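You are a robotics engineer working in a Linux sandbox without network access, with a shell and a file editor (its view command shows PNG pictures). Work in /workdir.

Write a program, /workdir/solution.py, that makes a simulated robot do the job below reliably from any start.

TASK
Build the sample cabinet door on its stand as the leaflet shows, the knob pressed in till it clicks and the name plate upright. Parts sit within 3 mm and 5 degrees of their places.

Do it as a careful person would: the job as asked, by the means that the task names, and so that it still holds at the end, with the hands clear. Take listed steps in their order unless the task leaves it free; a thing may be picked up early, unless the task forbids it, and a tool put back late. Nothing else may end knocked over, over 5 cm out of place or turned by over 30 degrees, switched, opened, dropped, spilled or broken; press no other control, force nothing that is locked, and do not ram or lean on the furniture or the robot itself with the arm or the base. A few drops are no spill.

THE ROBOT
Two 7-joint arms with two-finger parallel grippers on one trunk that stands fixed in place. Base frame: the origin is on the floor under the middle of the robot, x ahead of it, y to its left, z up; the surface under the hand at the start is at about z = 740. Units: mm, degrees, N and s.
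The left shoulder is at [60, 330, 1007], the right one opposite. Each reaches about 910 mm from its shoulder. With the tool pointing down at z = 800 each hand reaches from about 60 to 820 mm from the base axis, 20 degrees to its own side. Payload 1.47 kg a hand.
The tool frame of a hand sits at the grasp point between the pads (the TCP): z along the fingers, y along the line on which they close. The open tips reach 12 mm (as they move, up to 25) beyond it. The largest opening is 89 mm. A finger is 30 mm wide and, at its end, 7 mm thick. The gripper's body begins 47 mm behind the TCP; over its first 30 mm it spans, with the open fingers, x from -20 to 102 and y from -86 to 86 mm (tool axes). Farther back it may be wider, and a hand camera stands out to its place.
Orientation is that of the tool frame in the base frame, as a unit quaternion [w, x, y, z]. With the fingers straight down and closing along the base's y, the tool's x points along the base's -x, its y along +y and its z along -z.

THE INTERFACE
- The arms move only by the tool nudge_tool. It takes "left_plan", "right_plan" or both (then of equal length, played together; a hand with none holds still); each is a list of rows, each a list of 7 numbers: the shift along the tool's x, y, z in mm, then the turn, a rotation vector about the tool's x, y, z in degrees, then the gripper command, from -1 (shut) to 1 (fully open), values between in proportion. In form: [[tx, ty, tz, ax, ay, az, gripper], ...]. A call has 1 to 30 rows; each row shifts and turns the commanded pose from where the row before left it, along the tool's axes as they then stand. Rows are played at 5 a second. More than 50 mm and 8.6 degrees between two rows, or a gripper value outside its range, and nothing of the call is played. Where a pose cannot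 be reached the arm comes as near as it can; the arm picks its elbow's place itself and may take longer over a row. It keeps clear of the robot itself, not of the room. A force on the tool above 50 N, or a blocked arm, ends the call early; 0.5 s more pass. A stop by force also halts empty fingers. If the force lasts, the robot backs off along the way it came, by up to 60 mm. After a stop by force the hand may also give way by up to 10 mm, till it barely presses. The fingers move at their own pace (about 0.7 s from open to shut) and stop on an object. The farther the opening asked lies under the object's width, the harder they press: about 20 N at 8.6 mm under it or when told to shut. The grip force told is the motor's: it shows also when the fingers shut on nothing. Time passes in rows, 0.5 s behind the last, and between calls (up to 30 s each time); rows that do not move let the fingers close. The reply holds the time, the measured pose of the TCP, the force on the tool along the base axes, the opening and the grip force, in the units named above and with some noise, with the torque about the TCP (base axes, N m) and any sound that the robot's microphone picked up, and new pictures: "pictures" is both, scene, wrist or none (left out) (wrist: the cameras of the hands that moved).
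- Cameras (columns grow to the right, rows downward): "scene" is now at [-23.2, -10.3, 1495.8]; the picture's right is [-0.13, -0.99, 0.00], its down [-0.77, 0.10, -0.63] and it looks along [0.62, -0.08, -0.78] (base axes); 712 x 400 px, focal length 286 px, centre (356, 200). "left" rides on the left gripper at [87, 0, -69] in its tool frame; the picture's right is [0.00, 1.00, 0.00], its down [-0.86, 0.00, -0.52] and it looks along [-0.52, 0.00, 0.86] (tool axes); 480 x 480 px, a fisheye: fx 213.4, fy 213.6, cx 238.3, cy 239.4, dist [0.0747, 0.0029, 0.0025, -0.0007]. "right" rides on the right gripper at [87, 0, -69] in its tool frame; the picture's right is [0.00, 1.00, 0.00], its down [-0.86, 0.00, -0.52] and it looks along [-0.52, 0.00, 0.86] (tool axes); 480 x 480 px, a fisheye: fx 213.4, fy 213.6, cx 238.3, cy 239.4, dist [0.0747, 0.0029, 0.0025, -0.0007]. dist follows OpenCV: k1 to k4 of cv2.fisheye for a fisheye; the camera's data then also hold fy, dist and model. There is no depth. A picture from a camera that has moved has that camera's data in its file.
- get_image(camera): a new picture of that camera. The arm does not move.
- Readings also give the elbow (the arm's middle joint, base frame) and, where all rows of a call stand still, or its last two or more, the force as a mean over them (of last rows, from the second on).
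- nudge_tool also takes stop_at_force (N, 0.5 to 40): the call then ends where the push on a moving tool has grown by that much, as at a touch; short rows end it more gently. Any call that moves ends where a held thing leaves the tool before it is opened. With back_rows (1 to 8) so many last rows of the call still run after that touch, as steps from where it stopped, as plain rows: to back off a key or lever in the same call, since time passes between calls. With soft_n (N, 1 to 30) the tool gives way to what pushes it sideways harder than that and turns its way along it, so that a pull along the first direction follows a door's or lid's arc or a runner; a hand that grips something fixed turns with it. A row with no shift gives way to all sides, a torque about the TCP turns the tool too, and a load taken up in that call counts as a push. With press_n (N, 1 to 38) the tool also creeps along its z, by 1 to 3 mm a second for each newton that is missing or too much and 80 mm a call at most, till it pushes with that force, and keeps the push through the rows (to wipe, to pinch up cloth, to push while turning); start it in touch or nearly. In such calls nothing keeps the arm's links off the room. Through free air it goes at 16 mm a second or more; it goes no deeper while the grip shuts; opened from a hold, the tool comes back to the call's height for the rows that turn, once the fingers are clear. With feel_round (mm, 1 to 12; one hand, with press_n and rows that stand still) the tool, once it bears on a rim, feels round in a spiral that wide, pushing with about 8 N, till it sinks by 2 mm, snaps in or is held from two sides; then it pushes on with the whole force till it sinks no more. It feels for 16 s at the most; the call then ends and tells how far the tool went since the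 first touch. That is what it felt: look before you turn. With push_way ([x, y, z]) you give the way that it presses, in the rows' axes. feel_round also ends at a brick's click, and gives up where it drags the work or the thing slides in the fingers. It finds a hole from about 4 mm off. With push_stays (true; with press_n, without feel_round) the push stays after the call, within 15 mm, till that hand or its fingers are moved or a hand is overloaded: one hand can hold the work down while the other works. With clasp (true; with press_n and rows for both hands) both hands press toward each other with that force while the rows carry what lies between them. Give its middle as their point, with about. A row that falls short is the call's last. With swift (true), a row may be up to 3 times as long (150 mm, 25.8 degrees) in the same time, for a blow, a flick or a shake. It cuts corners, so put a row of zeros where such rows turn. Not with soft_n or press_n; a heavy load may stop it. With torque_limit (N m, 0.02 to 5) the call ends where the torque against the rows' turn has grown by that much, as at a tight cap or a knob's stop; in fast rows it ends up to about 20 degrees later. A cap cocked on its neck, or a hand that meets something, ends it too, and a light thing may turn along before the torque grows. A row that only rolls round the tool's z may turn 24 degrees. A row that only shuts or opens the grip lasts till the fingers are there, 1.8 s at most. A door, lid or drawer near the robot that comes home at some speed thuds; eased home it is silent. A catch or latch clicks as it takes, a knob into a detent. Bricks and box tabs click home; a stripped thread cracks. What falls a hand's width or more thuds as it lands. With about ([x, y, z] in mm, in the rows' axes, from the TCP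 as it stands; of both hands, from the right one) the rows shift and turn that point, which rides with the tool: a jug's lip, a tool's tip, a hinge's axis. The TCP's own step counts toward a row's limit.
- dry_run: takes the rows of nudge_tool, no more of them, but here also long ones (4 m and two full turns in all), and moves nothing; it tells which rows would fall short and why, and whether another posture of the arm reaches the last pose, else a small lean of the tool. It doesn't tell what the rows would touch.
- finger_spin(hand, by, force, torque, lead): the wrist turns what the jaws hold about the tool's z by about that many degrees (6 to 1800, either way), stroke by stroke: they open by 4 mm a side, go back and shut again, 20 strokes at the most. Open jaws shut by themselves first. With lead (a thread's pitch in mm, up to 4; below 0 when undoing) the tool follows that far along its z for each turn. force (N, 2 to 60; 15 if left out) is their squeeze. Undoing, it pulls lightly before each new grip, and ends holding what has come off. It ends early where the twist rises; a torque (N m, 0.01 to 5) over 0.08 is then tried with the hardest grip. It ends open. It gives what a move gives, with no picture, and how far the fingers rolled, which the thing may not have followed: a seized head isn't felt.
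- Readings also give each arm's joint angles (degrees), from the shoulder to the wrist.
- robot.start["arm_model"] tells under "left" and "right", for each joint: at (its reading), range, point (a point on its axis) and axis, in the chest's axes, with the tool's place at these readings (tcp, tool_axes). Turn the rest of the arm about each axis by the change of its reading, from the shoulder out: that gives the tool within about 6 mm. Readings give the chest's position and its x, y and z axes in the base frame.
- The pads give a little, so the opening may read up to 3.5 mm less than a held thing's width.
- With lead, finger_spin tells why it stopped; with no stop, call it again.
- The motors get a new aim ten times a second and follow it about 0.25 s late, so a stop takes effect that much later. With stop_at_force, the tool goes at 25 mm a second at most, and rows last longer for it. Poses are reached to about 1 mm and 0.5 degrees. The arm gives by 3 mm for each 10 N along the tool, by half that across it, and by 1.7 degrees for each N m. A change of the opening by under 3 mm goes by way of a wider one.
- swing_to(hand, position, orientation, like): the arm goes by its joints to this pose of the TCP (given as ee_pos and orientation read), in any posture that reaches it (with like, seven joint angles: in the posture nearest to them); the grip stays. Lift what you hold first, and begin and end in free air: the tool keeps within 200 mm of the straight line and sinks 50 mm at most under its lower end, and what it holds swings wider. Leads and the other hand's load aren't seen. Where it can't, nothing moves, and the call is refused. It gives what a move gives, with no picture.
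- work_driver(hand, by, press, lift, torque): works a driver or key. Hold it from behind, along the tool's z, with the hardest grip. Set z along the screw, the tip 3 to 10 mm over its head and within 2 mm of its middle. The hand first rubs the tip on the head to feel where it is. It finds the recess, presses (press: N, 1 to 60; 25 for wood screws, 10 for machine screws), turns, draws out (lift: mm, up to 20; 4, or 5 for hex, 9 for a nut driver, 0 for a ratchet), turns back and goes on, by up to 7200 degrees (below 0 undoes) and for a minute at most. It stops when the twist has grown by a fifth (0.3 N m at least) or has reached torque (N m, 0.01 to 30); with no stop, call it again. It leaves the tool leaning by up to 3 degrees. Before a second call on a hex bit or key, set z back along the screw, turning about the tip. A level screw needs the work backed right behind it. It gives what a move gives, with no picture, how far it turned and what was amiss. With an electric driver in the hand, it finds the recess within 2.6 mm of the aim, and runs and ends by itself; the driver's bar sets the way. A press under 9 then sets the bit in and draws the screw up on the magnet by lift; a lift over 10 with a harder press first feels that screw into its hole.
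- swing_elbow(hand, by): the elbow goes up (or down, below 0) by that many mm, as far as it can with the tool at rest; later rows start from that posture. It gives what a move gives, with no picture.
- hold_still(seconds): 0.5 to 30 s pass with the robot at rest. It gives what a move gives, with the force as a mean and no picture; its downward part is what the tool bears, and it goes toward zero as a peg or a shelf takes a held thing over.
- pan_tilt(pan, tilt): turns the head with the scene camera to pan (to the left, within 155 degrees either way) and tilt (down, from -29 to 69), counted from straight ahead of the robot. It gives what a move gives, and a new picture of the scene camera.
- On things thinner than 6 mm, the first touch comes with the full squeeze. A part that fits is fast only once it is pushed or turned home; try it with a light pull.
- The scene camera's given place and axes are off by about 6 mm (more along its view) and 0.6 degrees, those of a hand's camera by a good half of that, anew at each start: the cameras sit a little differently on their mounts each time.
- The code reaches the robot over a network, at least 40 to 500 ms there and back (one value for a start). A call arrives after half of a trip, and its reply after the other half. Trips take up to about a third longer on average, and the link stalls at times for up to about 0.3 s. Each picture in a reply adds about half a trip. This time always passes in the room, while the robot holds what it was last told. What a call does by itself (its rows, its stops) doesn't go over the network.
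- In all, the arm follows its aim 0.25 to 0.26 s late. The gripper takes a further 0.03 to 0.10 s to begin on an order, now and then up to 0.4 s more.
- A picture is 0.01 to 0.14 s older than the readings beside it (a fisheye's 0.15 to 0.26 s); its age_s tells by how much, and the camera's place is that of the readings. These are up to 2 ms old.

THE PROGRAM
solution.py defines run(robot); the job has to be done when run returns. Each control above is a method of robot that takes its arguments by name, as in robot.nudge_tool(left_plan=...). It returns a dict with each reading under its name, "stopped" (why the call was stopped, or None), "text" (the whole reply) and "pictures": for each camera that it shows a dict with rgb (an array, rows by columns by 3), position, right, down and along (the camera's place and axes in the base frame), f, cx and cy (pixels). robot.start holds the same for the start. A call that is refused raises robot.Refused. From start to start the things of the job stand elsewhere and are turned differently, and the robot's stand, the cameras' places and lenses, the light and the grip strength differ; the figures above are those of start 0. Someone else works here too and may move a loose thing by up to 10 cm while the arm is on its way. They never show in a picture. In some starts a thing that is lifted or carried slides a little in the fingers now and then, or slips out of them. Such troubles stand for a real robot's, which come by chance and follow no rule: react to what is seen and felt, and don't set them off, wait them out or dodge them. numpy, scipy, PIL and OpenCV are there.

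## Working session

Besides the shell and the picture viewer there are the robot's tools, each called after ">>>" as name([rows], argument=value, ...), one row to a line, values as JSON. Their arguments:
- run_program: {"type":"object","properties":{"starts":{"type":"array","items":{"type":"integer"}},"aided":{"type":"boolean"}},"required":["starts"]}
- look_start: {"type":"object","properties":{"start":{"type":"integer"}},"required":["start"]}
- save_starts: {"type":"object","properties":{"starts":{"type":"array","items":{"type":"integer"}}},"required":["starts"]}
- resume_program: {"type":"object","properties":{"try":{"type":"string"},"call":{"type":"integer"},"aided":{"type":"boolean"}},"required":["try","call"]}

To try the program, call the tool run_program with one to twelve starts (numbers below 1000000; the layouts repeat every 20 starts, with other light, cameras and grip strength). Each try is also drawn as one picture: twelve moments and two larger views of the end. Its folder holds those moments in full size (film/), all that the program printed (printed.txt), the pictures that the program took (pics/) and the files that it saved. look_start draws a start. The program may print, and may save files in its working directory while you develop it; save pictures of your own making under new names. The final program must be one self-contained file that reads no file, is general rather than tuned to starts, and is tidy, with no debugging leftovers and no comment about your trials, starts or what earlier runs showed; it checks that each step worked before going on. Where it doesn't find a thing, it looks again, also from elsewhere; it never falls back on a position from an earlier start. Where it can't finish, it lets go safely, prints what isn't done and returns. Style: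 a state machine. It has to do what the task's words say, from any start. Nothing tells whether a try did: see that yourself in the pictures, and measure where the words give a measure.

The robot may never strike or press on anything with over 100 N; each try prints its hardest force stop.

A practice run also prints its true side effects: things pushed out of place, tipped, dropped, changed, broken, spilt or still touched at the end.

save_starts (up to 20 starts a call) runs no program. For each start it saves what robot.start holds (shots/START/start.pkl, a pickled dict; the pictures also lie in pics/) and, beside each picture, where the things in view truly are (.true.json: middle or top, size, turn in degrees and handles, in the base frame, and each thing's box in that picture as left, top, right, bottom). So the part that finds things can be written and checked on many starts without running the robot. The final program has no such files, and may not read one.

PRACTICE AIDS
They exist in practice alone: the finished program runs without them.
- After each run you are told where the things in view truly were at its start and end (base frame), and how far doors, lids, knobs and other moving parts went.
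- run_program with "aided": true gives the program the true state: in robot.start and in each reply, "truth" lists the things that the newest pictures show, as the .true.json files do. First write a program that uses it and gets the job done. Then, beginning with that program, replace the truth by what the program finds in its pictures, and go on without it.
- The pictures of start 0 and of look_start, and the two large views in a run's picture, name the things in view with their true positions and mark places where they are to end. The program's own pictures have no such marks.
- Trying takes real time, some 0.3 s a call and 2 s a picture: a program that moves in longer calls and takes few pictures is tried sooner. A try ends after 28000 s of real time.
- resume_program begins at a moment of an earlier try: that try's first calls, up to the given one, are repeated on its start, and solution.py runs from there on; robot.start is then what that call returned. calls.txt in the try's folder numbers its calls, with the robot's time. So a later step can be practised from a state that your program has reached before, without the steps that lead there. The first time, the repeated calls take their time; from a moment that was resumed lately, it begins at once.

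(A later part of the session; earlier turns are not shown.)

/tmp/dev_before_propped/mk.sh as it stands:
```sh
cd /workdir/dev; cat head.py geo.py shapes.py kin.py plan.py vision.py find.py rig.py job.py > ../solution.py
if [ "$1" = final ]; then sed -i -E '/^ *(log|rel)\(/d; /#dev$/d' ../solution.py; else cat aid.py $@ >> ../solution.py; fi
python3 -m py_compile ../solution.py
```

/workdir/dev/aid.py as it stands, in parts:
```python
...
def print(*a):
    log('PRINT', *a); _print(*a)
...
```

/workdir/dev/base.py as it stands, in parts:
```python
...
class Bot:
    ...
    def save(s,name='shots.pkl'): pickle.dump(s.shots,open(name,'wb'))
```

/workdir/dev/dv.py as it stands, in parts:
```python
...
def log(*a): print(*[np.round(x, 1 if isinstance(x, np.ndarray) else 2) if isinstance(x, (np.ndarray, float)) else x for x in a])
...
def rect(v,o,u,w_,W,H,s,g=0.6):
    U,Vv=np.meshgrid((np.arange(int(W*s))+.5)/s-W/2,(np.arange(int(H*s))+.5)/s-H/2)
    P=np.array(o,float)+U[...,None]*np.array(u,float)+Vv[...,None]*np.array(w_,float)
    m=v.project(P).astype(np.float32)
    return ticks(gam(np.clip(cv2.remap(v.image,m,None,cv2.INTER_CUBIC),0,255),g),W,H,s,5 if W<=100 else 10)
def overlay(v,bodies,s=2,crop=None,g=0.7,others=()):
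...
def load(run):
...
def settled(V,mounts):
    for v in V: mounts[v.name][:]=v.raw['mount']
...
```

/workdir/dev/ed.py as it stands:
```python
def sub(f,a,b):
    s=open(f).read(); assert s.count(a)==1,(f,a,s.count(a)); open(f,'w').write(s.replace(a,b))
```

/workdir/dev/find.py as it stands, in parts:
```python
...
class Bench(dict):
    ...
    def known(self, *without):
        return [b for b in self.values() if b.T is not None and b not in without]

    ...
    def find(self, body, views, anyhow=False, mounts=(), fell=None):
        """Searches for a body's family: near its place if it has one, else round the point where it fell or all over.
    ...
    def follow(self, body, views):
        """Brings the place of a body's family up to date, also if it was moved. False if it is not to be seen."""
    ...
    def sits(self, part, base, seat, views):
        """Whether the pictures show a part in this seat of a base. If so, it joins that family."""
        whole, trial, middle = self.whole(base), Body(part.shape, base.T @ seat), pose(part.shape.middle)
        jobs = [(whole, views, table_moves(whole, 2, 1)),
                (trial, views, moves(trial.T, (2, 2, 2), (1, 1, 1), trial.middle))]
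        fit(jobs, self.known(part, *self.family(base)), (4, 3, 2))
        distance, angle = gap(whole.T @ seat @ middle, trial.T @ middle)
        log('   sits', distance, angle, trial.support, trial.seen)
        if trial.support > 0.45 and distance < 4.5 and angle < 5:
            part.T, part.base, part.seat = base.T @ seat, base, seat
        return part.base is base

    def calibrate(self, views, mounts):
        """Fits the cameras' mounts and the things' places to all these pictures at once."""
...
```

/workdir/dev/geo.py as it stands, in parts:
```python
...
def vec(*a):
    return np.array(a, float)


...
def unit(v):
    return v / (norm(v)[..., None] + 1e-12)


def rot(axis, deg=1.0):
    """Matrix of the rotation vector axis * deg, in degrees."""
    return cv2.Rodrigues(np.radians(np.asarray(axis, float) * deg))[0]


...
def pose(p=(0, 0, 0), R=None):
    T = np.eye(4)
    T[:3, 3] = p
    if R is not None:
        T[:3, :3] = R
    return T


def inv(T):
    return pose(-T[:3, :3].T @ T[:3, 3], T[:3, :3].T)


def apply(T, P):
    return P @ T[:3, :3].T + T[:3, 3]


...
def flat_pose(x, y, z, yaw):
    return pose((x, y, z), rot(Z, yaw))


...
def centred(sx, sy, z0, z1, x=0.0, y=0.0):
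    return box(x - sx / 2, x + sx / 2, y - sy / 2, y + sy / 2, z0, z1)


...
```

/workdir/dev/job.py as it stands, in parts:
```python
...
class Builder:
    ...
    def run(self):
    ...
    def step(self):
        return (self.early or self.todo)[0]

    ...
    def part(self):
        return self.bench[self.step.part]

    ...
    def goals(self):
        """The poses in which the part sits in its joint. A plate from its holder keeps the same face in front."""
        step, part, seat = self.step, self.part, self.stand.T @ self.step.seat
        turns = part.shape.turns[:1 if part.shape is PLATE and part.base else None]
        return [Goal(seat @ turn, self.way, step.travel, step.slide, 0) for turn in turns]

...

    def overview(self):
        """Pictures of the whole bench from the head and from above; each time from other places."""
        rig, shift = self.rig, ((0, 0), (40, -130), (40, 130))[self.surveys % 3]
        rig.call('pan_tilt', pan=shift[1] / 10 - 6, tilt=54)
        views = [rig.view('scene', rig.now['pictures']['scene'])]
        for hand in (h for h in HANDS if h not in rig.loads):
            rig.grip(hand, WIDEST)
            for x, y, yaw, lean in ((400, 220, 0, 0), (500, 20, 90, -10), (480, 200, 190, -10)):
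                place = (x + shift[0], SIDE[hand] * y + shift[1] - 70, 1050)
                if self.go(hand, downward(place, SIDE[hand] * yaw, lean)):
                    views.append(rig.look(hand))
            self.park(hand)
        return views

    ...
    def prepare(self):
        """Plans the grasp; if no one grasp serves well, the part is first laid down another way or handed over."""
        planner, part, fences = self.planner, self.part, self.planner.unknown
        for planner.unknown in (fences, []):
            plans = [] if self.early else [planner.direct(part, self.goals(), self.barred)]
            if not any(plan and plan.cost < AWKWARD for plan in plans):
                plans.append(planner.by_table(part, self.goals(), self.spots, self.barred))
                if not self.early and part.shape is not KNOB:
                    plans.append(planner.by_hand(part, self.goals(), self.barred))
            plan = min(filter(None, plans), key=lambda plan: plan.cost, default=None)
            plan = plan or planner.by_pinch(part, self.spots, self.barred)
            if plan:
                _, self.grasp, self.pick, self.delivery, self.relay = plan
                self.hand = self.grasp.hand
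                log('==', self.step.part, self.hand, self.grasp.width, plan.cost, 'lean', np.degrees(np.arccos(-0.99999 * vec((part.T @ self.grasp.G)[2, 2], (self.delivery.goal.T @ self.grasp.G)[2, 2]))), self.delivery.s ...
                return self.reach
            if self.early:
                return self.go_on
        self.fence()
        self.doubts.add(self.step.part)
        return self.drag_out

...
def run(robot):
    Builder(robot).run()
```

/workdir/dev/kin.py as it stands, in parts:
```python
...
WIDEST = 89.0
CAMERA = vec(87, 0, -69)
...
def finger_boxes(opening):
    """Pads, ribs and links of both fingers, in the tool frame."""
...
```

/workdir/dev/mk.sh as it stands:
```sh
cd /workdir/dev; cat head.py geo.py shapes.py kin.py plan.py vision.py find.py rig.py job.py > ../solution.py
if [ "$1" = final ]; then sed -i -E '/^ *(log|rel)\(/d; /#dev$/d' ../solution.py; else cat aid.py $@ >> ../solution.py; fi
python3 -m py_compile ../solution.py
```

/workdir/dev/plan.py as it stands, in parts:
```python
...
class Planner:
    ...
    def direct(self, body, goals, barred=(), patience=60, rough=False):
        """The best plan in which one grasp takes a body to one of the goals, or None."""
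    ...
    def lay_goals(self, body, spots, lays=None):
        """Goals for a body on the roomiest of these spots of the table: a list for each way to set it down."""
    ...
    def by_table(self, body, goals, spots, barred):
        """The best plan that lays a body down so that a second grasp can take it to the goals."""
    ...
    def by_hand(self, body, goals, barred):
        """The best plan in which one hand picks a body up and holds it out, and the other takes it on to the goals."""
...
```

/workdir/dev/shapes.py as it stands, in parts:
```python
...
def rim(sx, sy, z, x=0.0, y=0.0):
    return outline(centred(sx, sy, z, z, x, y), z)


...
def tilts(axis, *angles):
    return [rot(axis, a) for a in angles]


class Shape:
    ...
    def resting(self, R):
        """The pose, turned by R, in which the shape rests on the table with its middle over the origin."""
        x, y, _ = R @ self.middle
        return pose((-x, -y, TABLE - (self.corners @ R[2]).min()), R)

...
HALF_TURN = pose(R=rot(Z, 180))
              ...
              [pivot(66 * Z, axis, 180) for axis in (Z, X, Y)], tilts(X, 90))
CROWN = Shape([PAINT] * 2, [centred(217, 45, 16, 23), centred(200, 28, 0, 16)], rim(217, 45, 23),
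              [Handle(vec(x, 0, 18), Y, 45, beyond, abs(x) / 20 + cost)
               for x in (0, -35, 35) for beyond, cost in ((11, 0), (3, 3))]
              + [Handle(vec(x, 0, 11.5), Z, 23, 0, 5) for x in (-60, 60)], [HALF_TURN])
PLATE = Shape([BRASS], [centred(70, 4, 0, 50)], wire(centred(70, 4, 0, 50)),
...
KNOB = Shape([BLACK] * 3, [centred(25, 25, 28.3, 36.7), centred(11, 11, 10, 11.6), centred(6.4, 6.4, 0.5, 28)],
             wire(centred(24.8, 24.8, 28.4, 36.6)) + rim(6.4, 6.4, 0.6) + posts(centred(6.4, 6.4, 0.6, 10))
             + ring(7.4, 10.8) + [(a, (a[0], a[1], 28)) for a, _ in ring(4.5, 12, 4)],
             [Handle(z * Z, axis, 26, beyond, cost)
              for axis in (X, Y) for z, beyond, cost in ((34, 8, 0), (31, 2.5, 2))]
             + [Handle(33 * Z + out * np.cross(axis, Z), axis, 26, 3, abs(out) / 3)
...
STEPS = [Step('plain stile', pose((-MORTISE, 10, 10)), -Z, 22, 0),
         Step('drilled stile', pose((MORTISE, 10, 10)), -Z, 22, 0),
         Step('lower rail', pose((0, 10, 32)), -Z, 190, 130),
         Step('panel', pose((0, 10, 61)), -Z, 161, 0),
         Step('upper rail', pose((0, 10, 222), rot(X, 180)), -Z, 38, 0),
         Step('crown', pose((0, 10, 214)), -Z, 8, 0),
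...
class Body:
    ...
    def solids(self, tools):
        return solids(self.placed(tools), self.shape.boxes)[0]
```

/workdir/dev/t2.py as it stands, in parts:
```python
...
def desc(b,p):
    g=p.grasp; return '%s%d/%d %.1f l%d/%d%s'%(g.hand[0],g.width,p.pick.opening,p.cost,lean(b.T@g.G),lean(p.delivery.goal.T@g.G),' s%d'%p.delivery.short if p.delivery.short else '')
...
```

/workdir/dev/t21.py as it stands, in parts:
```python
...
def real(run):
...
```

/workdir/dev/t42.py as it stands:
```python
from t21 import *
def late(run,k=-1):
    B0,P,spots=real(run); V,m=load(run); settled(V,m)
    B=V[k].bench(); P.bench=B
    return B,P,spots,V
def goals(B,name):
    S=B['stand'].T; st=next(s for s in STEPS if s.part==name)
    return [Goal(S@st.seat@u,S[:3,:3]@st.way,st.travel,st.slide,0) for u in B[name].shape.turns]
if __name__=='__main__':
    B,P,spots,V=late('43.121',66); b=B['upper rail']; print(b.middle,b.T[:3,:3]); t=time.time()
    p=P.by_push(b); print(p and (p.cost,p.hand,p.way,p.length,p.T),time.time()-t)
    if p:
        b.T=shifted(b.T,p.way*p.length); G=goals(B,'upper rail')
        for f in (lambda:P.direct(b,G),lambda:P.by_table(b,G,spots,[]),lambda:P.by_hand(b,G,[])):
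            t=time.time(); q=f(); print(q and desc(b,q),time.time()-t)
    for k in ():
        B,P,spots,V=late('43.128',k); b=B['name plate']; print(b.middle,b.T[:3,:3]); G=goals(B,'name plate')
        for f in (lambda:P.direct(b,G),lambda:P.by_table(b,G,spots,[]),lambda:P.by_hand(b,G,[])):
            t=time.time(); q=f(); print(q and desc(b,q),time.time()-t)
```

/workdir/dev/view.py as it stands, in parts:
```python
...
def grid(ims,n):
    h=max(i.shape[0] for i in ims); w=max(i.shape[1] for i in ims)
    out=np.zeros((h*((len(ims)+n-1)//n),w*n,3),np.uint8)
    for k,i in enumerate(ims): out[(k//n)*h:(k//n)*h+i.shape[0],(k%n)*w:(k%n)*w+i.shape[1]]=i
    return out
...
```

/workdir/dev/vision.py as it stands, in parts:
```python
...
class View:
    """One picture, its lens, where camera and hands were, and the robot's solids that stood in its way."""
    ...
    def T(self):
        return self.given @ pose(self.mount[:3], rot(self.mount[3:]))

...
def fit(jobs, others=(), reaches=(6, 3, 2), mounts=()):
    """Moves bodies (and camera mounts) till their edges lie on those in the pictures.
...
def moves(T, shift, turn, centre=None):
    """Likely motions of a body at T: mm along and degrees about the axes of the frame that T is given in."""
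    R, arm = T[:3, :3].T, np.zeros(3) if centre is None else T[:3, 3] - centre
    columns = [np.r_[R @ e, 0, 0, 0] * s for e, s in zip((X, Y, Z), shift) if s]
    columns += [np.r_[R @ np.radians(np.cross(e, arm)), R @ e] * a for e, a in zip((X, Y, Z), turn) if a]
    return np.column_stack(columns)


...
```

View /workdir/v.png

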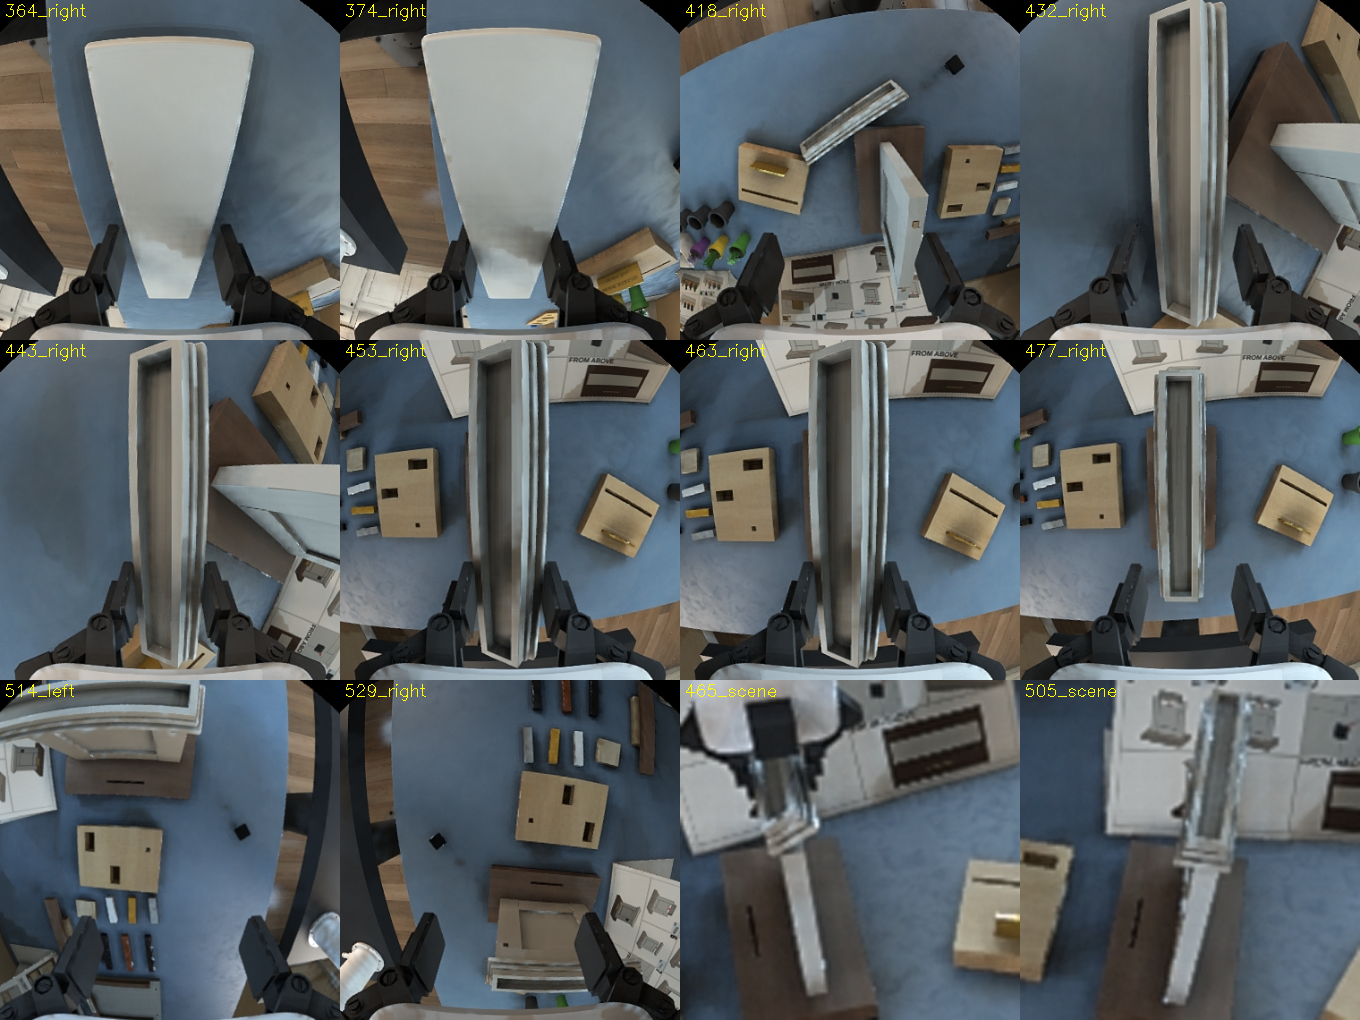

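```bash
cd /workdir/dev; export OMP_NUM_THREADS=1; mkdir -p old/v050; cp head.py geo.py shapes.py kin.py plan.py vision.py find.py rig.py job.py old/v050/; python3 - <<'E'
from ed import sub
sub('shapes.py','''centred(200, 28, 0, 16)], rim(217, 45, 23),
''','''centred(200, 28, 0, 16)],
              rim(217, 45, 23) + rim(199, 27, 0) + rim(191, 19.5, 0),
''')
sub('shapes.py','''for x in (-60, 60)], [HALF_TURN])''','''for x in (-60, 60)], [HALF_TURN], tilts(X, 0, 180))''')
E
cat > t53.py <<'E'
from t42 import *
import json
CAM=pose(CAMERA,np.column_stack([Y,unit(vec(-0.8556,0,-0.5176)),unit(vec(-0.5176,0,0.8556))]))
mounts={k:np.zeros(6) for k in ('left','right','scene')}
def pic(n,opening=WIDEST,d='/workdir/runs/050_start215'):
    f=glob.glob(d+'/pics/%03d_*.png'%n)[0]; data=json.load(open(f[:-3]+'json')); data['rgb']=cv2.imread(f)[...,::-1]; name=f.split('_')[-1][:-4]
    v=View(data,mounts[name],{},None); T=v.given@inv(CAM) if name!='scene' else pose((-2000,0,0))
    v.blocks=solids(T,finger_boxes(opening))[0]; v.tools={name:T}; return v
B,P,spots=real('45.135') if glob.glob('/workdir/runs/045_start135') else real([('%d.%s'%(int(d.split('/')[-2][:3]),d.split('start')[1].split('/')[0])) for d in sorted(glob.glob('/workdir/runs/0[34]*/shots.pkl')) if int(d.split('start')[1].split('/')[0])%20==15][-1])
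S=B['stand']
for st in STEPS[:5]: b=B[st.part]; b.base,b.seat,b.T=S,st.seat,S.T@st.seat
c=B['crown']; c.T=None
vs=[pic(n) for n in (382,388,392,402,405,409)]
B.calibrate(vs+[pic(418),pic(421)],list(mounts.values())); print(mounts)
if __name__=='__main__':
    t=time.time(); print(B.find(c,vs,True,fell=vec(480,-170,900)),c.middle,c.T[2,:3],time.time()-t)
    cl=[pic(418),pic(421)]; print(B.follow(c,cl),B.last.support,c.middle)
    ims=[overlay(v,[c],1,others=B.known(c)) for v in (pic(421),pic(427,71),pic(432,71))]
    fit([(c,cl,moves(c.T,(2,2,2),(3,3,3),c.middle))],B.known(c)); print(c.support,c.middle,c.T[2,:3])
    ims+=[overlay(v,[c],1,others=B.known(c)) for v in (pic(421),pic(427,71),pic(432,71))]
    save('/workdir/v.png',grid(ims,3)); G=goals(B,'crown')
    for f in (lambda:P.direct(c,G),lambda:P.by_table(c,G,spots,[]),lambda:P.by_hand(c,G,[])):
        t=time.time(); q=f(); print(q and desc(c,q),time.time()-t)
E
python3 t53.py
```

```text
{'left': array([-0.4 , -3.14,  2.31,  0.14, -0.16,  0.03]), 'right': array([-0.45, -2.28, -3.51, -0.12,  0.04,  0.05]), 'scene': array([ 4.97,  0.28, -9.94, -0.1 ,  0.64, -0.58])}
   blobs [(np.float64(0.54), array([ 479., -134.,  774.]), array([ 0.43, -0.9 , -0.  ])), (np.float64(0.38), array([ 476., -148.,  753.]), array([ 0.46, -0.89, -0.03])), (np.float64(0.32), array([ 464., -113.,  789.]), array([-0.34,  0.81, -0.48]))]
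   pool [169, 166, 166, 166, 166, 166]
  leaning None (np.float64(0.7319670312393832), np.float64(310.85595875909894))
True [ 471.92 -142.75  765.08] [ 0.   -0.79 -0.61] 17.38432765007019
True 0.7072980104324675 [ 471.63 -142.9   765.08]
0.7139603968180234 [ 471.75 -142.83  764.92] [ 0.   -0.81 -0.59]
None 0.4033653736114502
None 1.07419753074646
r23/39 19.8 l45/52 10.93179726600647
```

View /workdir/v.png

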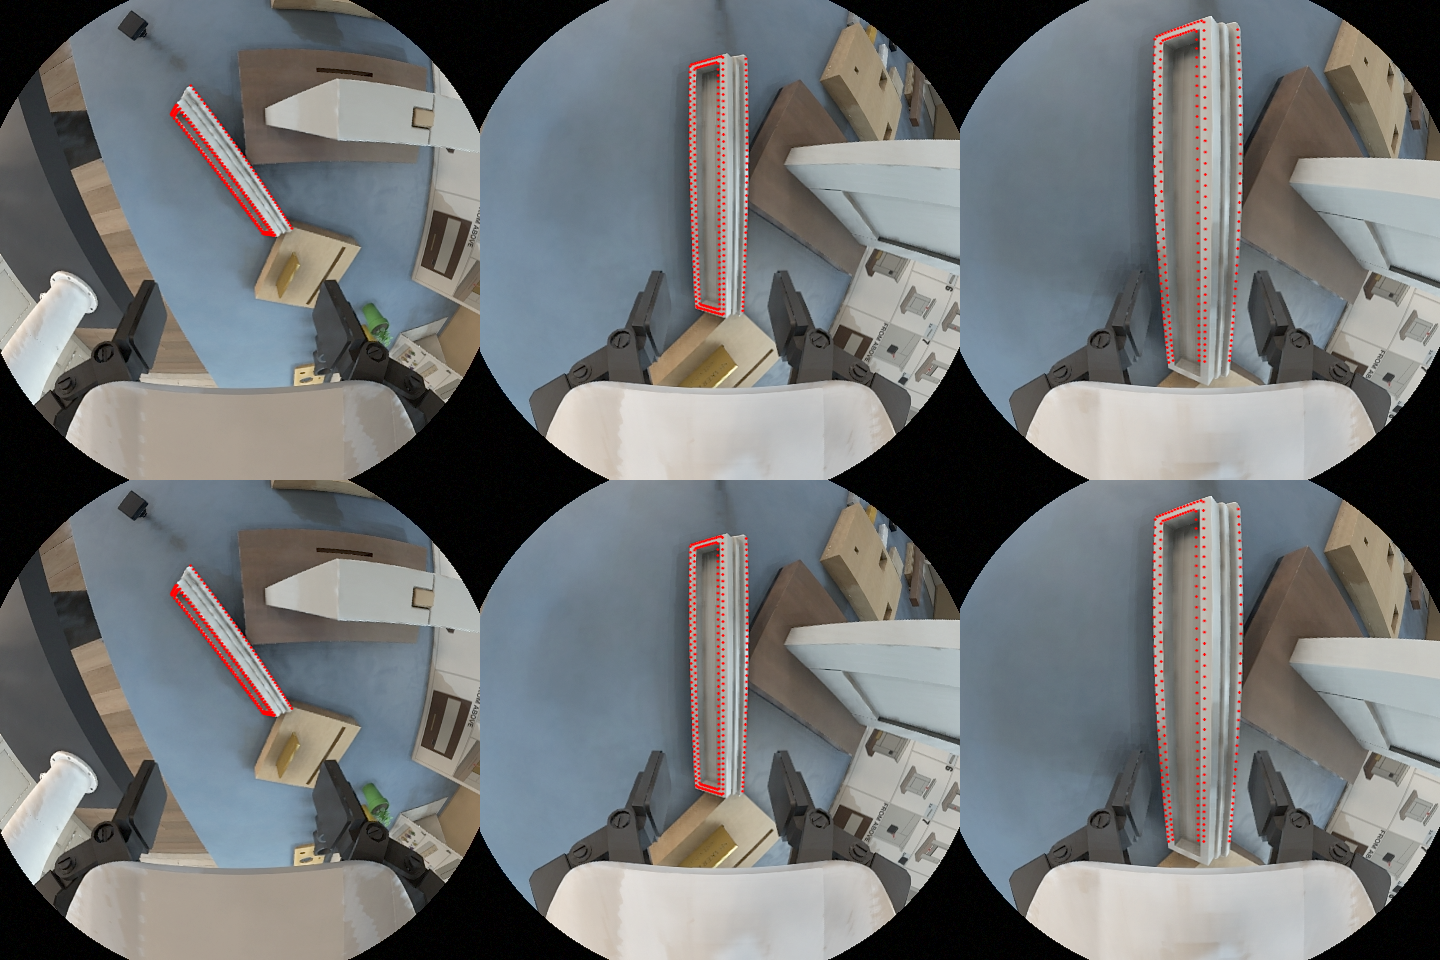

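```bash
cd /workdir/dev; export OMP_NUM_THREADS=1; cat > t54.py <<'E'
from t42 import *
import dv,subprocess
dv.log=lambda *a:None
runs=subprocess.getoutput('grep -l "crown: the .* lost its load" /workdir/runs/0[34]*/log.txt').split()
for f in runs[-9:]:
    d=f.split('/')[-2]; run='%d.%s'%(int(d[:3]),d.split('start')[1]); V,m=load(run); settled(V,m)
    ks=[k for k,v in enumerate(V) if k>20 and 'overview' in v.tag and v.raw['bodies']['crown'][0] is None]
    ks=[k for n,k in enumerate(ks) if k==ks[0]+n][:7]
    B=V[ks[0]].bench(); c=B['crown']; old=V[min(ks[-1]+3,len(V)-1)].bench()['crown']
    if old.T is None: print(run,'old none'); continue
    ok=B.find(c,[V[k] for k in ks],True,fell=old.middle+30)
    print(run,ok,old.middle,old.T[2,:3],'->',c.middle,c.T[2,:3],round(B.last.support,2),round(B.last.evidence),flush=True)
B,P,spots,V=late('48.44',-30); c=B['crown']; c.base=None; G=goals(B,'crown')
for x,y,a in ((336,-300,-89),(380,-100,20)):
    c.T=flat_pose(x,y,0,a)@CROWN.resting(rot(X,180)); q=P.by_hand(c,G,[]); print(q and desc(c,q),q and q.grasp.G[:3,3])
E
timeout 400 python3 t54.py
```

```text
Traceback (most recent call last):
  File "/workdir/dev/t54.py", line 6, in <module>
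    d=f.split('/')[-2]; run='%d.%s'%(int(d[:3]),d.split('start')[1]); V,m=load(run); settled(V,m)
                                                                          ~~~~^^^^^
  File "/workdir/dev/dv.py", line 30, in load
    S=pickle.load(open(glob.glob("/workdir/runs/%s/shots.pkl"%("%03d_*"%int(run) if str(run).isdigit() else "%03d_start%s"%(int(run.split(".")[0]),run.split(".")[1])))[0],'rb'))
                       ~~~~~~~~~~~~~~~~~~~~~~~~~~~~~~~~~~~~~~~~~~~~~~~~~~~~~~~~~~~~~~~~~~~~~~~~~~~~~~~~~~~~~~~~~~~~~~~~~~~~~~~~~~~~~~~~~~~~~~~~~~~~~~~~~~~~~~~~~~~~~~~~^^^
IndexError: list index out of range
```

```bash
cd /workdir/dev; export OMP_NUM_THREADS=1; sed -i 's/for f in runs\[-9:\]/for f in [f for f in runs if os.path.exists(f[:-7]+"shots.pkl")][-9:]/' t54.py; timeout 400 python3 t54.py
```

```text
46.40 True [415.16 -57.13 751.5 ] [0. 0. 1.] -> [415.52 -56.56 751.5 ] [0. 0. 1.] 0.88 266
46.43 True [ 330.86 -158.89  751.5 ] [0. 0. 1.] -> [ 331.23 -158.76  751.5 ] [0. 0. 1.] 0.9 215
46.45 True [ 259.97 -112.36  756.64] [0.   0.87 0.49] -> [ 257.91 -113.22  759.75] [-0.    0.93  0.37] 0.81 267
48.40 True [416.84 -59.89 751.5 ] [0. 0. 1.] -> [417.17 -59.24 751.5 ] [0. 0. 1.] 0.86 254
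48.43 True [ 326.53 -158.69  751.5 ] [0. 0. 1.] -> [ 326.9  -157.93  751.5 ] [0. 0. 1.] 0.89 210
48.45 True [ 255.26 -118.61  751.5 ] [0. 0. 1.] -> [ 255.81 -118.64  751.5 ] [0. 0. 1.] 0.86 227
r45/61 24.8 l0/75 [-35.     0.    -2.29]
l45/61 27.1 l0/90 [ 0.    0.   -2.29]
```

```bash
cd /workdir/dev; for f in head geo shapes kin plan vision find rig job; do diff old/v050/$f.py $f.py; done; cmp ../solution.py old/final_049.py && echo "solution.py = final_049"; ls ../runs | tail -2
```

```text
114c114,115
< CROWN = Shape([PAINT] * 2, [centred(217, 45, 16, 23), centred(200, 28, 0, 16)], rim(217, 45, 23),
---
> CROWN = Shape([PAINT] * 2, [centred(217, 45, 16, 23), centred(200, 28, 0, 16)],
>               rim(217, 45, 23) + rim(199, 27, 0) + rim(191, 19.5, 0),
117c118
<               + [Handle(vec(x, 0, 11.5), Z, 23, 0, 5) for x in (-60, 60)], [HALF_TURN])
---
>               + [Handle(vec(x, 0, 11.5), Z, 23, 0, 5) for x in (-60, 60)], [HALF_TURN], tilts(X, 0, 180))
solution.py = final_049
050_start312
050_start315
```

```bash
cd /workdir/dev; cat > e17.py <<'E'

def experiment(b):
    """practice only: lays the crown down upside down and forgets it"""
    prepare, lay = b.prepare, b.lay; state = [0]
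    def flipped():
        if not b.early and b.step.part == 'crown' and not state[0]:
            state[0] = 1
            plan = b.planner.by_hand(b.part, b.planner.lay_goals(b.part, b.spots, [rot(X, 180)])[0][::2][:8], [])
            print('practice flip', bool(plan))
            if plan:
                _, b.grasp, b.pick, b.delivery, b.relay = plan; b.hand = b.grasp.hand; state[0] = 2
                return b.reach
        return prepare()
    def laid():
        after = lay()
        if state[0] == 2:
            state[0] = 3; b.lost = b.part
            return b.survey
        return after
    b.prepare, b.lay = flipped, laid
    b.run()
E
sh mk.sh e17.py
```

```text
(no output)
```

>>> run_program(starts=[40,41,44,48,55,59], aided=true)

```text
start 40: the program ran to its end; ended at 961 s after 675 calls; force stops 0; side effects: none; picture: runs/051_start40/film.png
truly, at the start (base frame, mm): sample stand middle [575.0, -127.0, 756.0], turned -87.0 degrees; plain stile middle [635.0, 47.0, 854.0], turned -94.0 degrees; drilled stile middle [587.0, 117.0, 854.0], turned -94.0 degrees; door rail middle [469.0, -364.0, 759.0], turned 89.0 degrees; door rail middle [444.0, -54.0, 759.0], turned -96.0 degrees; door panel middle [651.0, -362.0, 814.0], turned -88.0 degrees; crown moulding middle [371.0, -55.0, 751.0], turned 96.0 degrees; name plate middle [576.0, -365.0, 773.0], turned -88.0 degrees; square knob middle [698.0, 2.0, 758.0], turned 64.0 degrees; panel holder middle [616.0, -363.0, 754.0], turned -88.0 degrees; stile holder middle [579.0, 84.0, 755.0], turned -94.0 degrees; slate strip middle [576.0, 237.0, 746.0], turned -87.0 degrees; wick cup middle [616.0, -486.0, 769.0], turned -90.0 degrees; amber strip middle [626.0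, 237.0, 746.0], turned -94.0 degrees
truly, at the end (base frame, mm): sample stand middle [575.0, -127.0, 756.0], turned -87.0 degrees; plain stile middle [581.0, -50.0, 856.0], turned -87.0 degrees; drilled stile middle [588.0, -202.0, 856.0], turned -88.0 degrees; door rail middle [585.0, -126.0, 791.0], turned 93.0 degrees; door rail middle [585.0, -126.0, 943.0], turned -87.0 degrees; door panel middle [585.0, -126.0, 867.0], turned -87.0 degrees; crown moulding middle [585.0, -127.0, 964.0], turned 92.0 degrees; name plate middle [533.0, -129.0, 775.0], turned -87.0 degrees; square knob middle [571.0, -208.0, 917.0], turned -88.0 degrees
practice flip True
The door is built.

start 41: the program ran to its end; ended at 1056 s after 622 calls; force stops 0; side effects: none; picture: runs/051_start41/film.png
truly, at the start (base frame, mm): sample stand middle [348.0, 147.0, 756.0], turned -98.0 degrees; plain stile middle [595.0, 36.0, 854.0], turned -102.0 degrees; drilled stile middle [556.0, 111.0, 854.0], turned -102.0 degrees; door rail middle [300.0, -314.0, 759.0], turned 0.0 degrees; door rail middle [390.0, -75.0, 759.0], turned -92.0 degrees; door panel middle [578.0, -307.0, 814.0], turned -108.0 degrees; crown moulding middle [295.0, -149.0, 751.0], turned -95.0 degrees; name plate middle [507.0, -284.0, 773.0], turned -108.0 degrees; square knob middle [512.0, -92.0, 758.0], turned 103.0 degrees; panel holder middle [545.0, -296.0, 754.0], turned -108.0 degrees; stile holder middle [545.0, 80.0, 755.0], turned -102.0 degrees; slate strip middle [476.0, 237.0, 746.0], turned -87.0 degrees; amber strip middle [526.0, 237.0, 746.0], turned -94.0 degrees; leaflet middle [799.0, -151.0, 873.0], turned -87.0 degrees; wick cup middle [516.0, -486.0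, 769.0], turned -90.0 degrees; pearl strip middle [576.0, 237.0, 746.0], turned -88.0 degrees
truly, at the end (base frame, mm): sample stand middle [348.0, 147.0, 756.0], turned -98.0 degrees; plain stile middle [368.0, 221.0, 856.0], turned -97.0 degrees; drilled stile middle [347.0, 70.0, 856.0], turned -98.0 degrees; door rail middle [358.0, 146.0, 791.0], turned -98.0 degrees; door rail middle [358.0, 146.0, 943.0], turned -98.0 degrees; door panel middle [358.0, 146.0, 867.0], turned -98.0 degrees; crown moulding middle [358.0, 145.0, 965.0], turned -98.0 degrees; name plate middle [306.0, 153.0, 775.0], turned -98.0 degrees; square knob middle [330.0, 68.0, 917.0], turned -82.0 degrees; wick cup middle [516.0, -486.0, 769.0], turned -90.0 degrees; black strip middle [491.0, 377.0, 746.0], turned -88.0 degrees
practice flip True
The door is built.

start 44: the program ran to its end; ended at 1535 s after 842 calls; force stops 0; side effects: none; picture: runs/051_start44/film.png
truly, at the start (base frame, mm): sample stand middle [531.0, -161.0, 756.0], turned -91.0 degrees; plain stile middle [625.0, 30.0, 854.0], turned -85.0 degrees; drilled stile middle [567.0, 91.0, 854.0], turned -85.0 degrees; door rail middle [420.0, 72.0, 759.0], turned 99.0 degrees; door rail middle [409.0, -130.0, 759.0], turned -95.0 degrees; door panel middle [527.0, -399.0, 814.0], turned -92.0 degrees; crown moulding middle [336.0, -300.0, 751.0], turned -89.0 degrees; name plate middle [452.0, -396.0, 773.0], turned -92.0 degrees; square knob middle [428.0, -262.0, 758.0], turned -160.0 degrees; stile holder middle [565.0, 58.0, 755.0], turned -85.0 degrees; panel holder middle [492.0, -397.0, 754.0], turned -92.0 degrees; slate strip middle [526.0, 187.0, 746.0], turned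 -87.0 degrees; amber strip middle [576.0, 187.0, 746.0], turned -94.0 degrees; pearl strip middle [626.0, 187.0, 746.0], turned -88.0 degrees; wick cup middle [566.0, -536.0, 769.0], turned -90.0 degrees
truly, at the end (base frame, mm): sample stand middle [531.0, -161.0, 756.0], turned -91.0 degrees; plain stile middle [543.0, -85.0, 856.0], turned -91.0 degrees; drilled stile middle [540.0, -238.0, 856.0], turned -91.0 degrees; door rail middle [541.0, -161.0, 791.0], turned 89.0 degrees; door rail middle [542.0, -161.0, 943.0], turned -91.0 degrees; door panel middle [541.0, -162.0, 867.0], turned -91.0 degrees; crown moulding middle [541.0, -172.0, 969.0], turned 89.0 degrees; name plate middle [489.0, -160.0, 775.0], turned -91.0 degrees; square knob middle [523.0, -243.0, 917.0], turned -91.0 degrees; panel holder middle [492.0, -397.0, 754.0], turned -92.0 degrees
practice flip True
crown: the left hand lost its load
crown: the fingers met something
crown: the fingers met something
crown: the part is not seen in its seat
knob: the part is not where it was
The door is built.

start 48: the program ran to its end; ended at 1059 s after 661 calls; force stops 0; side effects: none; picture: runs/051_start48/film.png
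truly, at the start (base frame, mm): sample stand middle [523.0, -32.0, 756.0], turned -91.0 degrees; plain stile middle [562.0, 146.0, 854.0], turned -103.0 degrees; drilled stile middle [525.0, 222.0, 854.0], turned -103.0 degrees; door rail middle [412.0, -265.0, 759.0], turned 8.0 degrees; door rail middle [411.0, 1.0, 759.0], turned -91.0 degrees; door panel middle [597.0, -268.0, 814.0], turned -91.0 degrees; crown moulding middle [314.0, -49.0, 751.0], turned 77.0 degrees; name plate middle [522.0, -267.0, 773.0], turned -91.0 degrees; square knob middle [664.0, -44.0, 758.0], turned -9.0 degrees; panel holder middle [562.0, -267.0, 754.0], turned -91.0 degrees; stile holder middle [513.0, 191.0, 755.0], turned -103.0 degrees; wick cup middle [566.0, -386.0, 769.0], turned -90.0 degrees; slate strip middle [526.0, 337.0, 746.0], turned -87.0 degrees; basil pot middle [671.0, -386.0, 791.0], turned -90.0 degrees; amber strip middle [576.0, 337.0, 746.0], turned -94.0 degrees; wick cup middle [566.0, -468.0, 769.0], turned -90.0 degrees
truly, at the end (base frame, mm): sample stand middle [523.0, -32.0, 756.0], turned -91.0 degrees; plain stile middle [534.0, 44.0, 856.0], turned -90.0 degrees; drilled stile middle [532.0, -109.0, 856.0], turned -91.0 degrees; door rail middle [533.0, -32.0, 791.0], turned -91.0 degrees; door rail middle [533.0, -32.0, 943.0], turned -90.0 degrees; door panel middle [533.0, -31.0, 867.0], turned -91.0 degrees; crown moulding middle [533.0, -28.0, 969.0], turned 89.0 degrees; name plate middle [522.0, -267.0, 773.0], turned -91.0 degrees; square knob middle [664.0, -44.0, 758.0], turned -9.0 degrees
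practice flip True
crown: no grasp serves
crown: no grasp serves
crown: no grasp serves
crown: no grasp serves
crown: no grasp serves
crown: no grasp serves
crown: no grasp serves
crown: the part is not seen in its seat
Not done: crown, knob, name plate

start 55: the program ran to its end; ended at 1352 s after 793 calls; force stops 0; side effects: none; picture: runs/051_start55/film.png
truly, at the start (base frame, mm): sample stand middle [616.0, -82.0, 756.0], turned 175.0 degrees; plain stile middle [698.0, 70.0, 854.0], turned -95.0 degrees; drilled stile middle [651.0, 140.0, 854.0], turned -95.0 degrees; door rail middle [416.0, -127.0, 759.0], turned -92.0 degrees; door rail middle [459.0, -61.0, 759.0], turned -86.0 degrees; door panel middle [593.0, -340.0, 814.0], turned -116.0 degrees; crown moulding middle [347.0, -184.0, 751.0], turned -82.0 degrees; name plate middle [526.0, -307.0, 773.0], turned -116.0 degrees; square knob middle [395.0, 55.0, 758.0], turned 125.0 degrees; panel holder middle [562.0, -325.0, 754.0], turned -116.0 degrees; slate strip middle [576.0, 237.0, 746.0], turned -87.0 degrees; stile holder middle [643.0, 108.0, 755.0], turned -95.0 degrees; amber strip middle [626.0, 237.0, 746.0], turned -94.0 degrees
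truly, at the end (base frame, mm): sample stand middle [616.0, -82.0, 756.0], turned 175.0 degrees; plain stile middle [691.0, -99.0, 856.0], turned 175.0 degrees; drilled stile middle [540.0, -85.0, 856.0], turned 175.0 degrees; door rail middle [615.0, -92.0, 791.0], turned 175.0 degrees; door rail middle [616.0, -92.0, 943.0], turned -5.0 degrees; door panel middle [615.0, -92.0, 867.0], turned 175.0 degrees; crown moulding middle [615.0, -92.0, 964.0], turned 175.0 degrees; name plate middle [620.0, -40.0, 775.0], turned 175.0 degrees; square knob middle [536.0, -68.0, 917.0], turned -5.0 degrees
practice flip True
crown: the right hand lost its load
crown: the part has been moved
The door is built.

start 59: the program ran to its end; ended at 1097 s after 607 calls; force stops 0; side effects: none; picture: runs/051_start59/film.png
truly, at the start (base frame, mm): sample stand middle [515.0, -90.0, 756.0], turned 95.0 degrees; plain stile middle [459.0, 104.0, 854.0], turned -82.0 degrees; drilled stile middle [398.0, 163.0, 854.0], turned -82.0 degrees; door rail middle [399.0, -330.0, 759.0], turned 122.0 degrees; door rail middle [371.0, -43.0, 759.0], turned -85.0 degrees; door panel middle [593.0, -316.0, 814.0], turned -96.0 degrees; crown moulding middle [268.0, -150.0, 751.0], turned -97.0 degrees; name plate middle [518.0, -308.0, 773.0], turned -96.0 degrees; square knob middle [460.0, 238.0, 750.0], turned 147.0 degrees; stile holder middle [397.0, 129.0, 755.0], turned -82.0 degrees; slate strip middle [477.0, 288.0, 746.0], turned -86.0 degrees; amber strip middle [526.0, 287.0, 746.0], turned -94.0 degrees; panel holder middle [558.0, -312.0, 754.0], turned -96.0 degrees; pearl strip middle [576.0, 287.0, 746.0], turned -88.0 degrees; square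 stone tile middle [641.0, 287.0, 746.0], turned -96.0 degrees; wick cup middle [516.0, -436.0, 769.0], turned -90.0 degrees
truly, at the end (base frame, mm): sample stand middle [515.0, -90.0, 756.0], turned 95.0 degrees; plain stile middle [512.0, -166.0, 856.0], turned 95.0 degrees; drilled stile middle [498.0, -15.0, 856.0], turned 95.0 degrees; door rail middle [505.0, -90.0, 791.0], turned 95.0 degrees; door rail middle [505.0, -91.0, 943.0], turned -85.0 degrees; door panel middle [505.0, -90.0, 867.0], turned -85.0 degrees; crown moulding middle [505.0, -90.0, 964.0], turned 95.0 degrees; name plate middle [556.0, -86.0, 775.0], turned 95.0 degrees; square knob middle [515.0, -8.0, 917.0], turned -85.0 degrees; wick cup middle [516.0, -436.0, 769.0], turned -90.0 degrees; black strip middle [491.0, 427.0, 746.0], turned -88.0 degrees; wick cup middle [516.0, -518.0, 769.0], turned -90.0 degrees
practice flip True
The door is built.
```

```bash
cd /workdir/dev; for r in 44 48; do echo "#### $r"; f=../runs/051_start$r/log.txt; grep "^== crown\|^== drag" $f | cut -c1-110; n=$(grep -n "^== crown" $f | tail -1 | cut -d: -f1); tail -n +$n $f | awk '/== knob/{exit} {print}' | cut -c1-150 | head -52; done; echo; for f in ../runs/04[0358]*/log.txt ../runs/051*/log.txt; do awk '/^==/{p=$2} p=="crown"&&/pressed/{z=$0; sub(/\].*/,"",z); n=split(z,a," "); pz=a[n]} p=="crown"&&/sits/{printf "%s/%s/%s/%s ",pz,$2,$3,$4}' $f; done
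```

```text
#### 44
== crown left 45 25.64 lean [ 0.3 90. ] 0 0 fence 2 t 769.8
== crown left 45 25.51 lean [ 0.3 90. ] 0 0 fence 2 t 913.5
== crown left 45 32.3 lean [ 0.3 90. ] 0 0 fence 2 t 1042.6
== crown left 45 32.19 lean [ 0.3 90. ] 0 0 fence 2 t 1178.3
== crown left 45 32.19 lean [ 0.3 90. ] 0 0 fence 2 t 1178.3
     #114 left 1204.7
  seen 0.38 0.03 0.44 218.38
     #115 left 1212.4
  seen 0.92 0.19 0.4 155.91
  free [0.02, -0.04, -0.15]
  grip 44.8 28.2
  grip 44.8 28.0
     #116 left 1224.9
     #117 scene 1226.7
  held [ 0.8 -0.1  3.7] [-0.1 -1.  -0.1] 0.53 118.41 129.4 SLID
  held [ 0.   0.  -0.1] [-0.1 -0.  -0.1] 0.53 128.68 128.68 
     #118 left 1236.1
     #119 scene 1237.8
  held [0.5 0.7 1.9] [ 0.1  6.7 -0. ] 0.47 85.3 118.99 SLID
  held [-0.3  0.2 -0.2] [ 0.2 -0.2 -0.1] 0.47 119.87 119.87 
     #120 right 1251.9
  seen 2.14 0.64 0.4 155.91
     #121 right 1260.0
  seen 0.79 1.17 0.4 155.91
  free [0.18, -0.06, -0.28]
  grip 45.2 28.0
  grip 45.2 28.0
     #122 right 1272.0
     #123 scene 1273.7
  held [-1.1  0.8 -0.1] [ 0.6  0.4 -0. ] 0.5 52.48 52.48 
     #124 right 1289.6
     #125 scene 1291.3
  held [0.  0.2 6.7] [0.  4.6 0.4] 0.61 39.82 85.78 SLID
  held [0.  0.  0.1] [0.  0.  0.4] 0.61 85.74 85.74 
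     #126 right 1297.4
  door [0.2 1.5] 0.29 0.65 424.7
     #127 right 1305.4
     #128 scene 1307.2
  held [0.  0.2 0.3] [-0.1  0.   0.4] 0.55 76.24 76.24 
  door [0. 0.] 0.0 0.65 424.7
   aligned [-0.4 -0.3 10.8] [-1.1, 0.6, -2.2]
   entered [-0.4 -0.2  3.2] [0.0, 0.6, 0.6]
   on [-0.5  0.4  2.9] [-0.3, -0.6, 4.8]
   pressed [-0.4  1.2  2.8] [-1.1, -0.2, 12.9]
     #129 right 1325.6
   sits 4.57 0.85 0.62 120.37
PRINT crown: the part is not seen in its seat
     #130 right 1333.2
     #131 right 1338.2
   sits 2.82 2.7 0.55 243.45
#### 48
== crown right 45 24.08 lean [ 5.7 90. ] 0 0 fence 2 t 926.4
== crown right 45 24.08 lean [ 5.7 90. ] 0 0 fence 2 t 926.4
     #118 right 952.5
  seen 0.47 0.83 0.33 206.16
     #119 right 959.6
  seen 0.78 0.22 0.34 167.89
  free [-0.33, -0.06, 0.16]
  grip 41.4 27.4
  grip 41.4 26.9
     #120 right 970.2
     #121 scene 971.4
  held [-0.2 -0.2 -0.5] [-0.1  0.1 -0.1] 0.46 101.38 101.38 
     #122 right 978.2
     #123 scene 979.4
  held [-1.2 -0.4  0.9] [ 0.1  0.3 -0.2] 0.47 97.9 97.9 
     #124 left 989.5
  seen 2.3 0.44 0.34 167.89
     #125 left 996.2
  seen 0.91 0.53 0.34 167.89
  free [0.03, 0.09, -0.06]
  grip 45.3 27.8
  grip 45.3 27.7
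     #126 left 1009.2
     #127 scene 1010.4
  held [-1.5  0.2  1.7] [-0.3 -2.2 -0.1] 0.38 26.09 35.58 SLID
  held [-1.3  0.4  2.1] [-0.3  0.6 -0.1] 0.49 34.92 44.01 SLID
  held [-0.3  1.3  1.6] [ 0.5  0.  -0.1] 0.63 50.55 61.5 SLID
     #128 left 1023.7
     #129 scene 1024.9
  held [-0.1 -1.3 -3.5] [0.2 2.4 0.3] 0.78 45.86 87.24 SLID
  held [-0.  -0.1  0. ] [0.  0.  0.3] 0.78 87.09 87.09 
     #130 left 1030.0
  door [-0.9  1.3] 0.32 0.67 428.86
     #131 left 1036.7
     #132 scene 1037.8
  held [ 0.1 -0.3  0.1] [-0.  -0.1  0.3] 0.77 84.58 84.58 
  door [-0.  0.] -0.0 0.67 427.85
   aligned [ 0.3 -0.4 12. ] [1.1, 0.7, -0.9]
   entered [ 0.5 -1.3  1.8] [0.0, 0.1, 0.5]
   on [ 0.6 -0.6  1.6] [-0.7, 0.4, 3.3]
   pressed [0.9 0.1 1. ] [0.6, 1.8, 10.5]
     #133 left 1053.2
   sits 5.34 2.17 0.93 123.83
PRINT crown: the part is not seen in its seat
PRINT Not done: crown, knob, name plate

-2.1/2.0/0.42/0.95 -1./2.09/0.59/0.94 -1.7/2.65/0.34/0.89 -2.4/3.23/0.36/0.93 -2.1/2.68/0.47/0.95 -1.6/1.8/0.17/0.93 -2.2/2.67/0.43/0.92 -1.6/1.66/0.33/0.95 -2.8/1.96/0.42/0.92 -1.3/1.42/0.59/0.95 -1.8/4.1/0.3/0.94 -1.9/2.92/0.36/0.92 -1.7/4.63/0.34/0.93 -1.7/2.52/0.58/0.76 -0.9/1.04/0.32/0.93 -1.7/2.11/0.73/0.95 -0.6/1.69/0.45/0.88 -2.4/2.68/0.58/0.89 -2./2.31/0.47/0.92 -1.4/1.98/0.52/0.87 -2.2/4.37/0.55/0.91 -1.3/1.83/0.22/0.92 -1.1/3.17/0.46/0.91 -2./2.2/0.46/0.95 -0.8/1.29/0.26/0.93 -1.4/2.1/0.28/0.9 -1.4/1.89/0.37/0.91 -1.8/2.69/0.53/0.93 -1.8/3.72/0.72/0.79 -1.4/2.14/0.49/0.91 -1.2/4.83/0.29/0.94 -1.2/2.29/0.33/0.74 -1.2/1.48/0.24/0.92 -2./2.13/0.48/0.94 -2.2/2.27/0.36/0.96 -1.3/2.28/0.41/0.9 -0.9/1.59/0.53/0.9 -1./1.54/0.36/0.94 -1.2/1.82/0.43/0.95 -1.3/1.23/0.28/0.93 -1.8/2.56/0.5/0.87 -1.2/1.62/0.49/0.92 -1.4/1.19/0.36/0.86 -1.5/2.55/0.41/0.87 -0.8/1.62/0.4/0.93 -1.9/1.8/0.27/0.92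 -1.2/1.92/0.34/0.88 -1.8/2.59/0.32/0.93 -2.4/2.46/0.6/0.93 2.8/4.57/0.85/0.62 2.8/2.82/2.7/0.55 1./5.34/2.17/0.93 -3./2.79/0.8/0.89 -1.2/1.61/0.43/0.93 
```

```bash
cd /workdir/dev; export OMP_NUM_THREADS=1; python3 - <<'E'
from ed import sub
sub('job.py','''                if not self.early and part.shape is not KNOB:
                    plans.append(planner.by_hand(part, self.goals(), self.barred))
''','''                if not self.early and part.shape not in (KNOB, CROWN):
                    plans.append(planner.by_hand(part, self.goals(), self.barred))
            if part.shape is CROWN and not self.early and not any(plans):  # its close fit needs a grip from the table
                plans.append(planner.by_hand(part, planner.lay_goals(part, self.spots)[0][:16:2], self.barred))
''')
sub('find.py','''distance < 4.5 and angle < 5:''','''distance < 4.5 and angle < (1.6 if part.shape is CROWN else 5):''')
E
cat > t55.py <<'E'
from t42 import *
ims=[]
for run in ('51.40','51.59'):
    V,m=load(run); settled(V,m)
    k=next(k for k,v in enumerate(V) if 'take/check' in v.tag and v.raw['bodies']['crown'][0] is not None and v.raw['bodies']['crown'][0][2,2]<-0.95 and v.raw['bodies']['crown'][0][2,3]<780)
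    c=V[k].bench()['crown']; T=c.T; print(run,k,c.middle,T[2,:3]); s=np.sign(apply(inv(T),V[k].T[:3,3])[0])
    for j in (k-1,k): ims.append(rect(V[j],apply(T,vec(s*85,0,0)),s*T[:3,0],T[:3,1],60,60,6,1.0))
    ims2=[overlay(V[j],[c],1.5,crop=360) for j in (k-1,k)]; ims+=ims2
save('/workdir/v.png',grid(ims,4))
E
python3 t55.py; grep -h "leaning" ../runs/051_*/log.txt | sed 's/np.float64//g' | cut -c1-130
```

```text
51.40 85 [ 375.91 -243.36  751.5 ] [ 0.  0. -1.]
51.59 81 [ 272.65 -152.68  751.5 ] [-0.  0. -1.]
  leaning ((0.6961923245906996), (274.0381813402964)) ((0.7286889826998373), (301.1538744991976))
  leaning ((0.6798087212975419), (247.94903973032797)) ((0.7325541174812098), (295.82756368951675))
  leaning ((0.6179539675265244), (200.69022559189278)) ((0.6723602557882764), (251.24999978653005))
  leaning ((0.639290532764435), (268.3696278603213)) ((0.673180973224021), (307.2404795552649))
  leaning ((0.6375366656024946), (207.67773946960017)) ((0.7006740432018764), (262.6064293544871))
  leaning ((0.6432973159277785), (270.4097575731738)) ((0.7414236273108206), (382.5976145556508))
  leaning ((0.63404780438361), (259.68386927818324)) ((0.6961780305454387), (333.96942577687287))
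  leaning ((0.6524060766814094), (208.00497046789508)) ((0.7261622590902035), (292.54457171226073))
  leaning ((0.6723900988419534), (250.24812496283442)) ((0.7478416378675768), (344.70152110167066))
  leaning ((0.6984978280610642), (271.25396076934373)) ((0.7236969034554578), (296.5986276943995))
```

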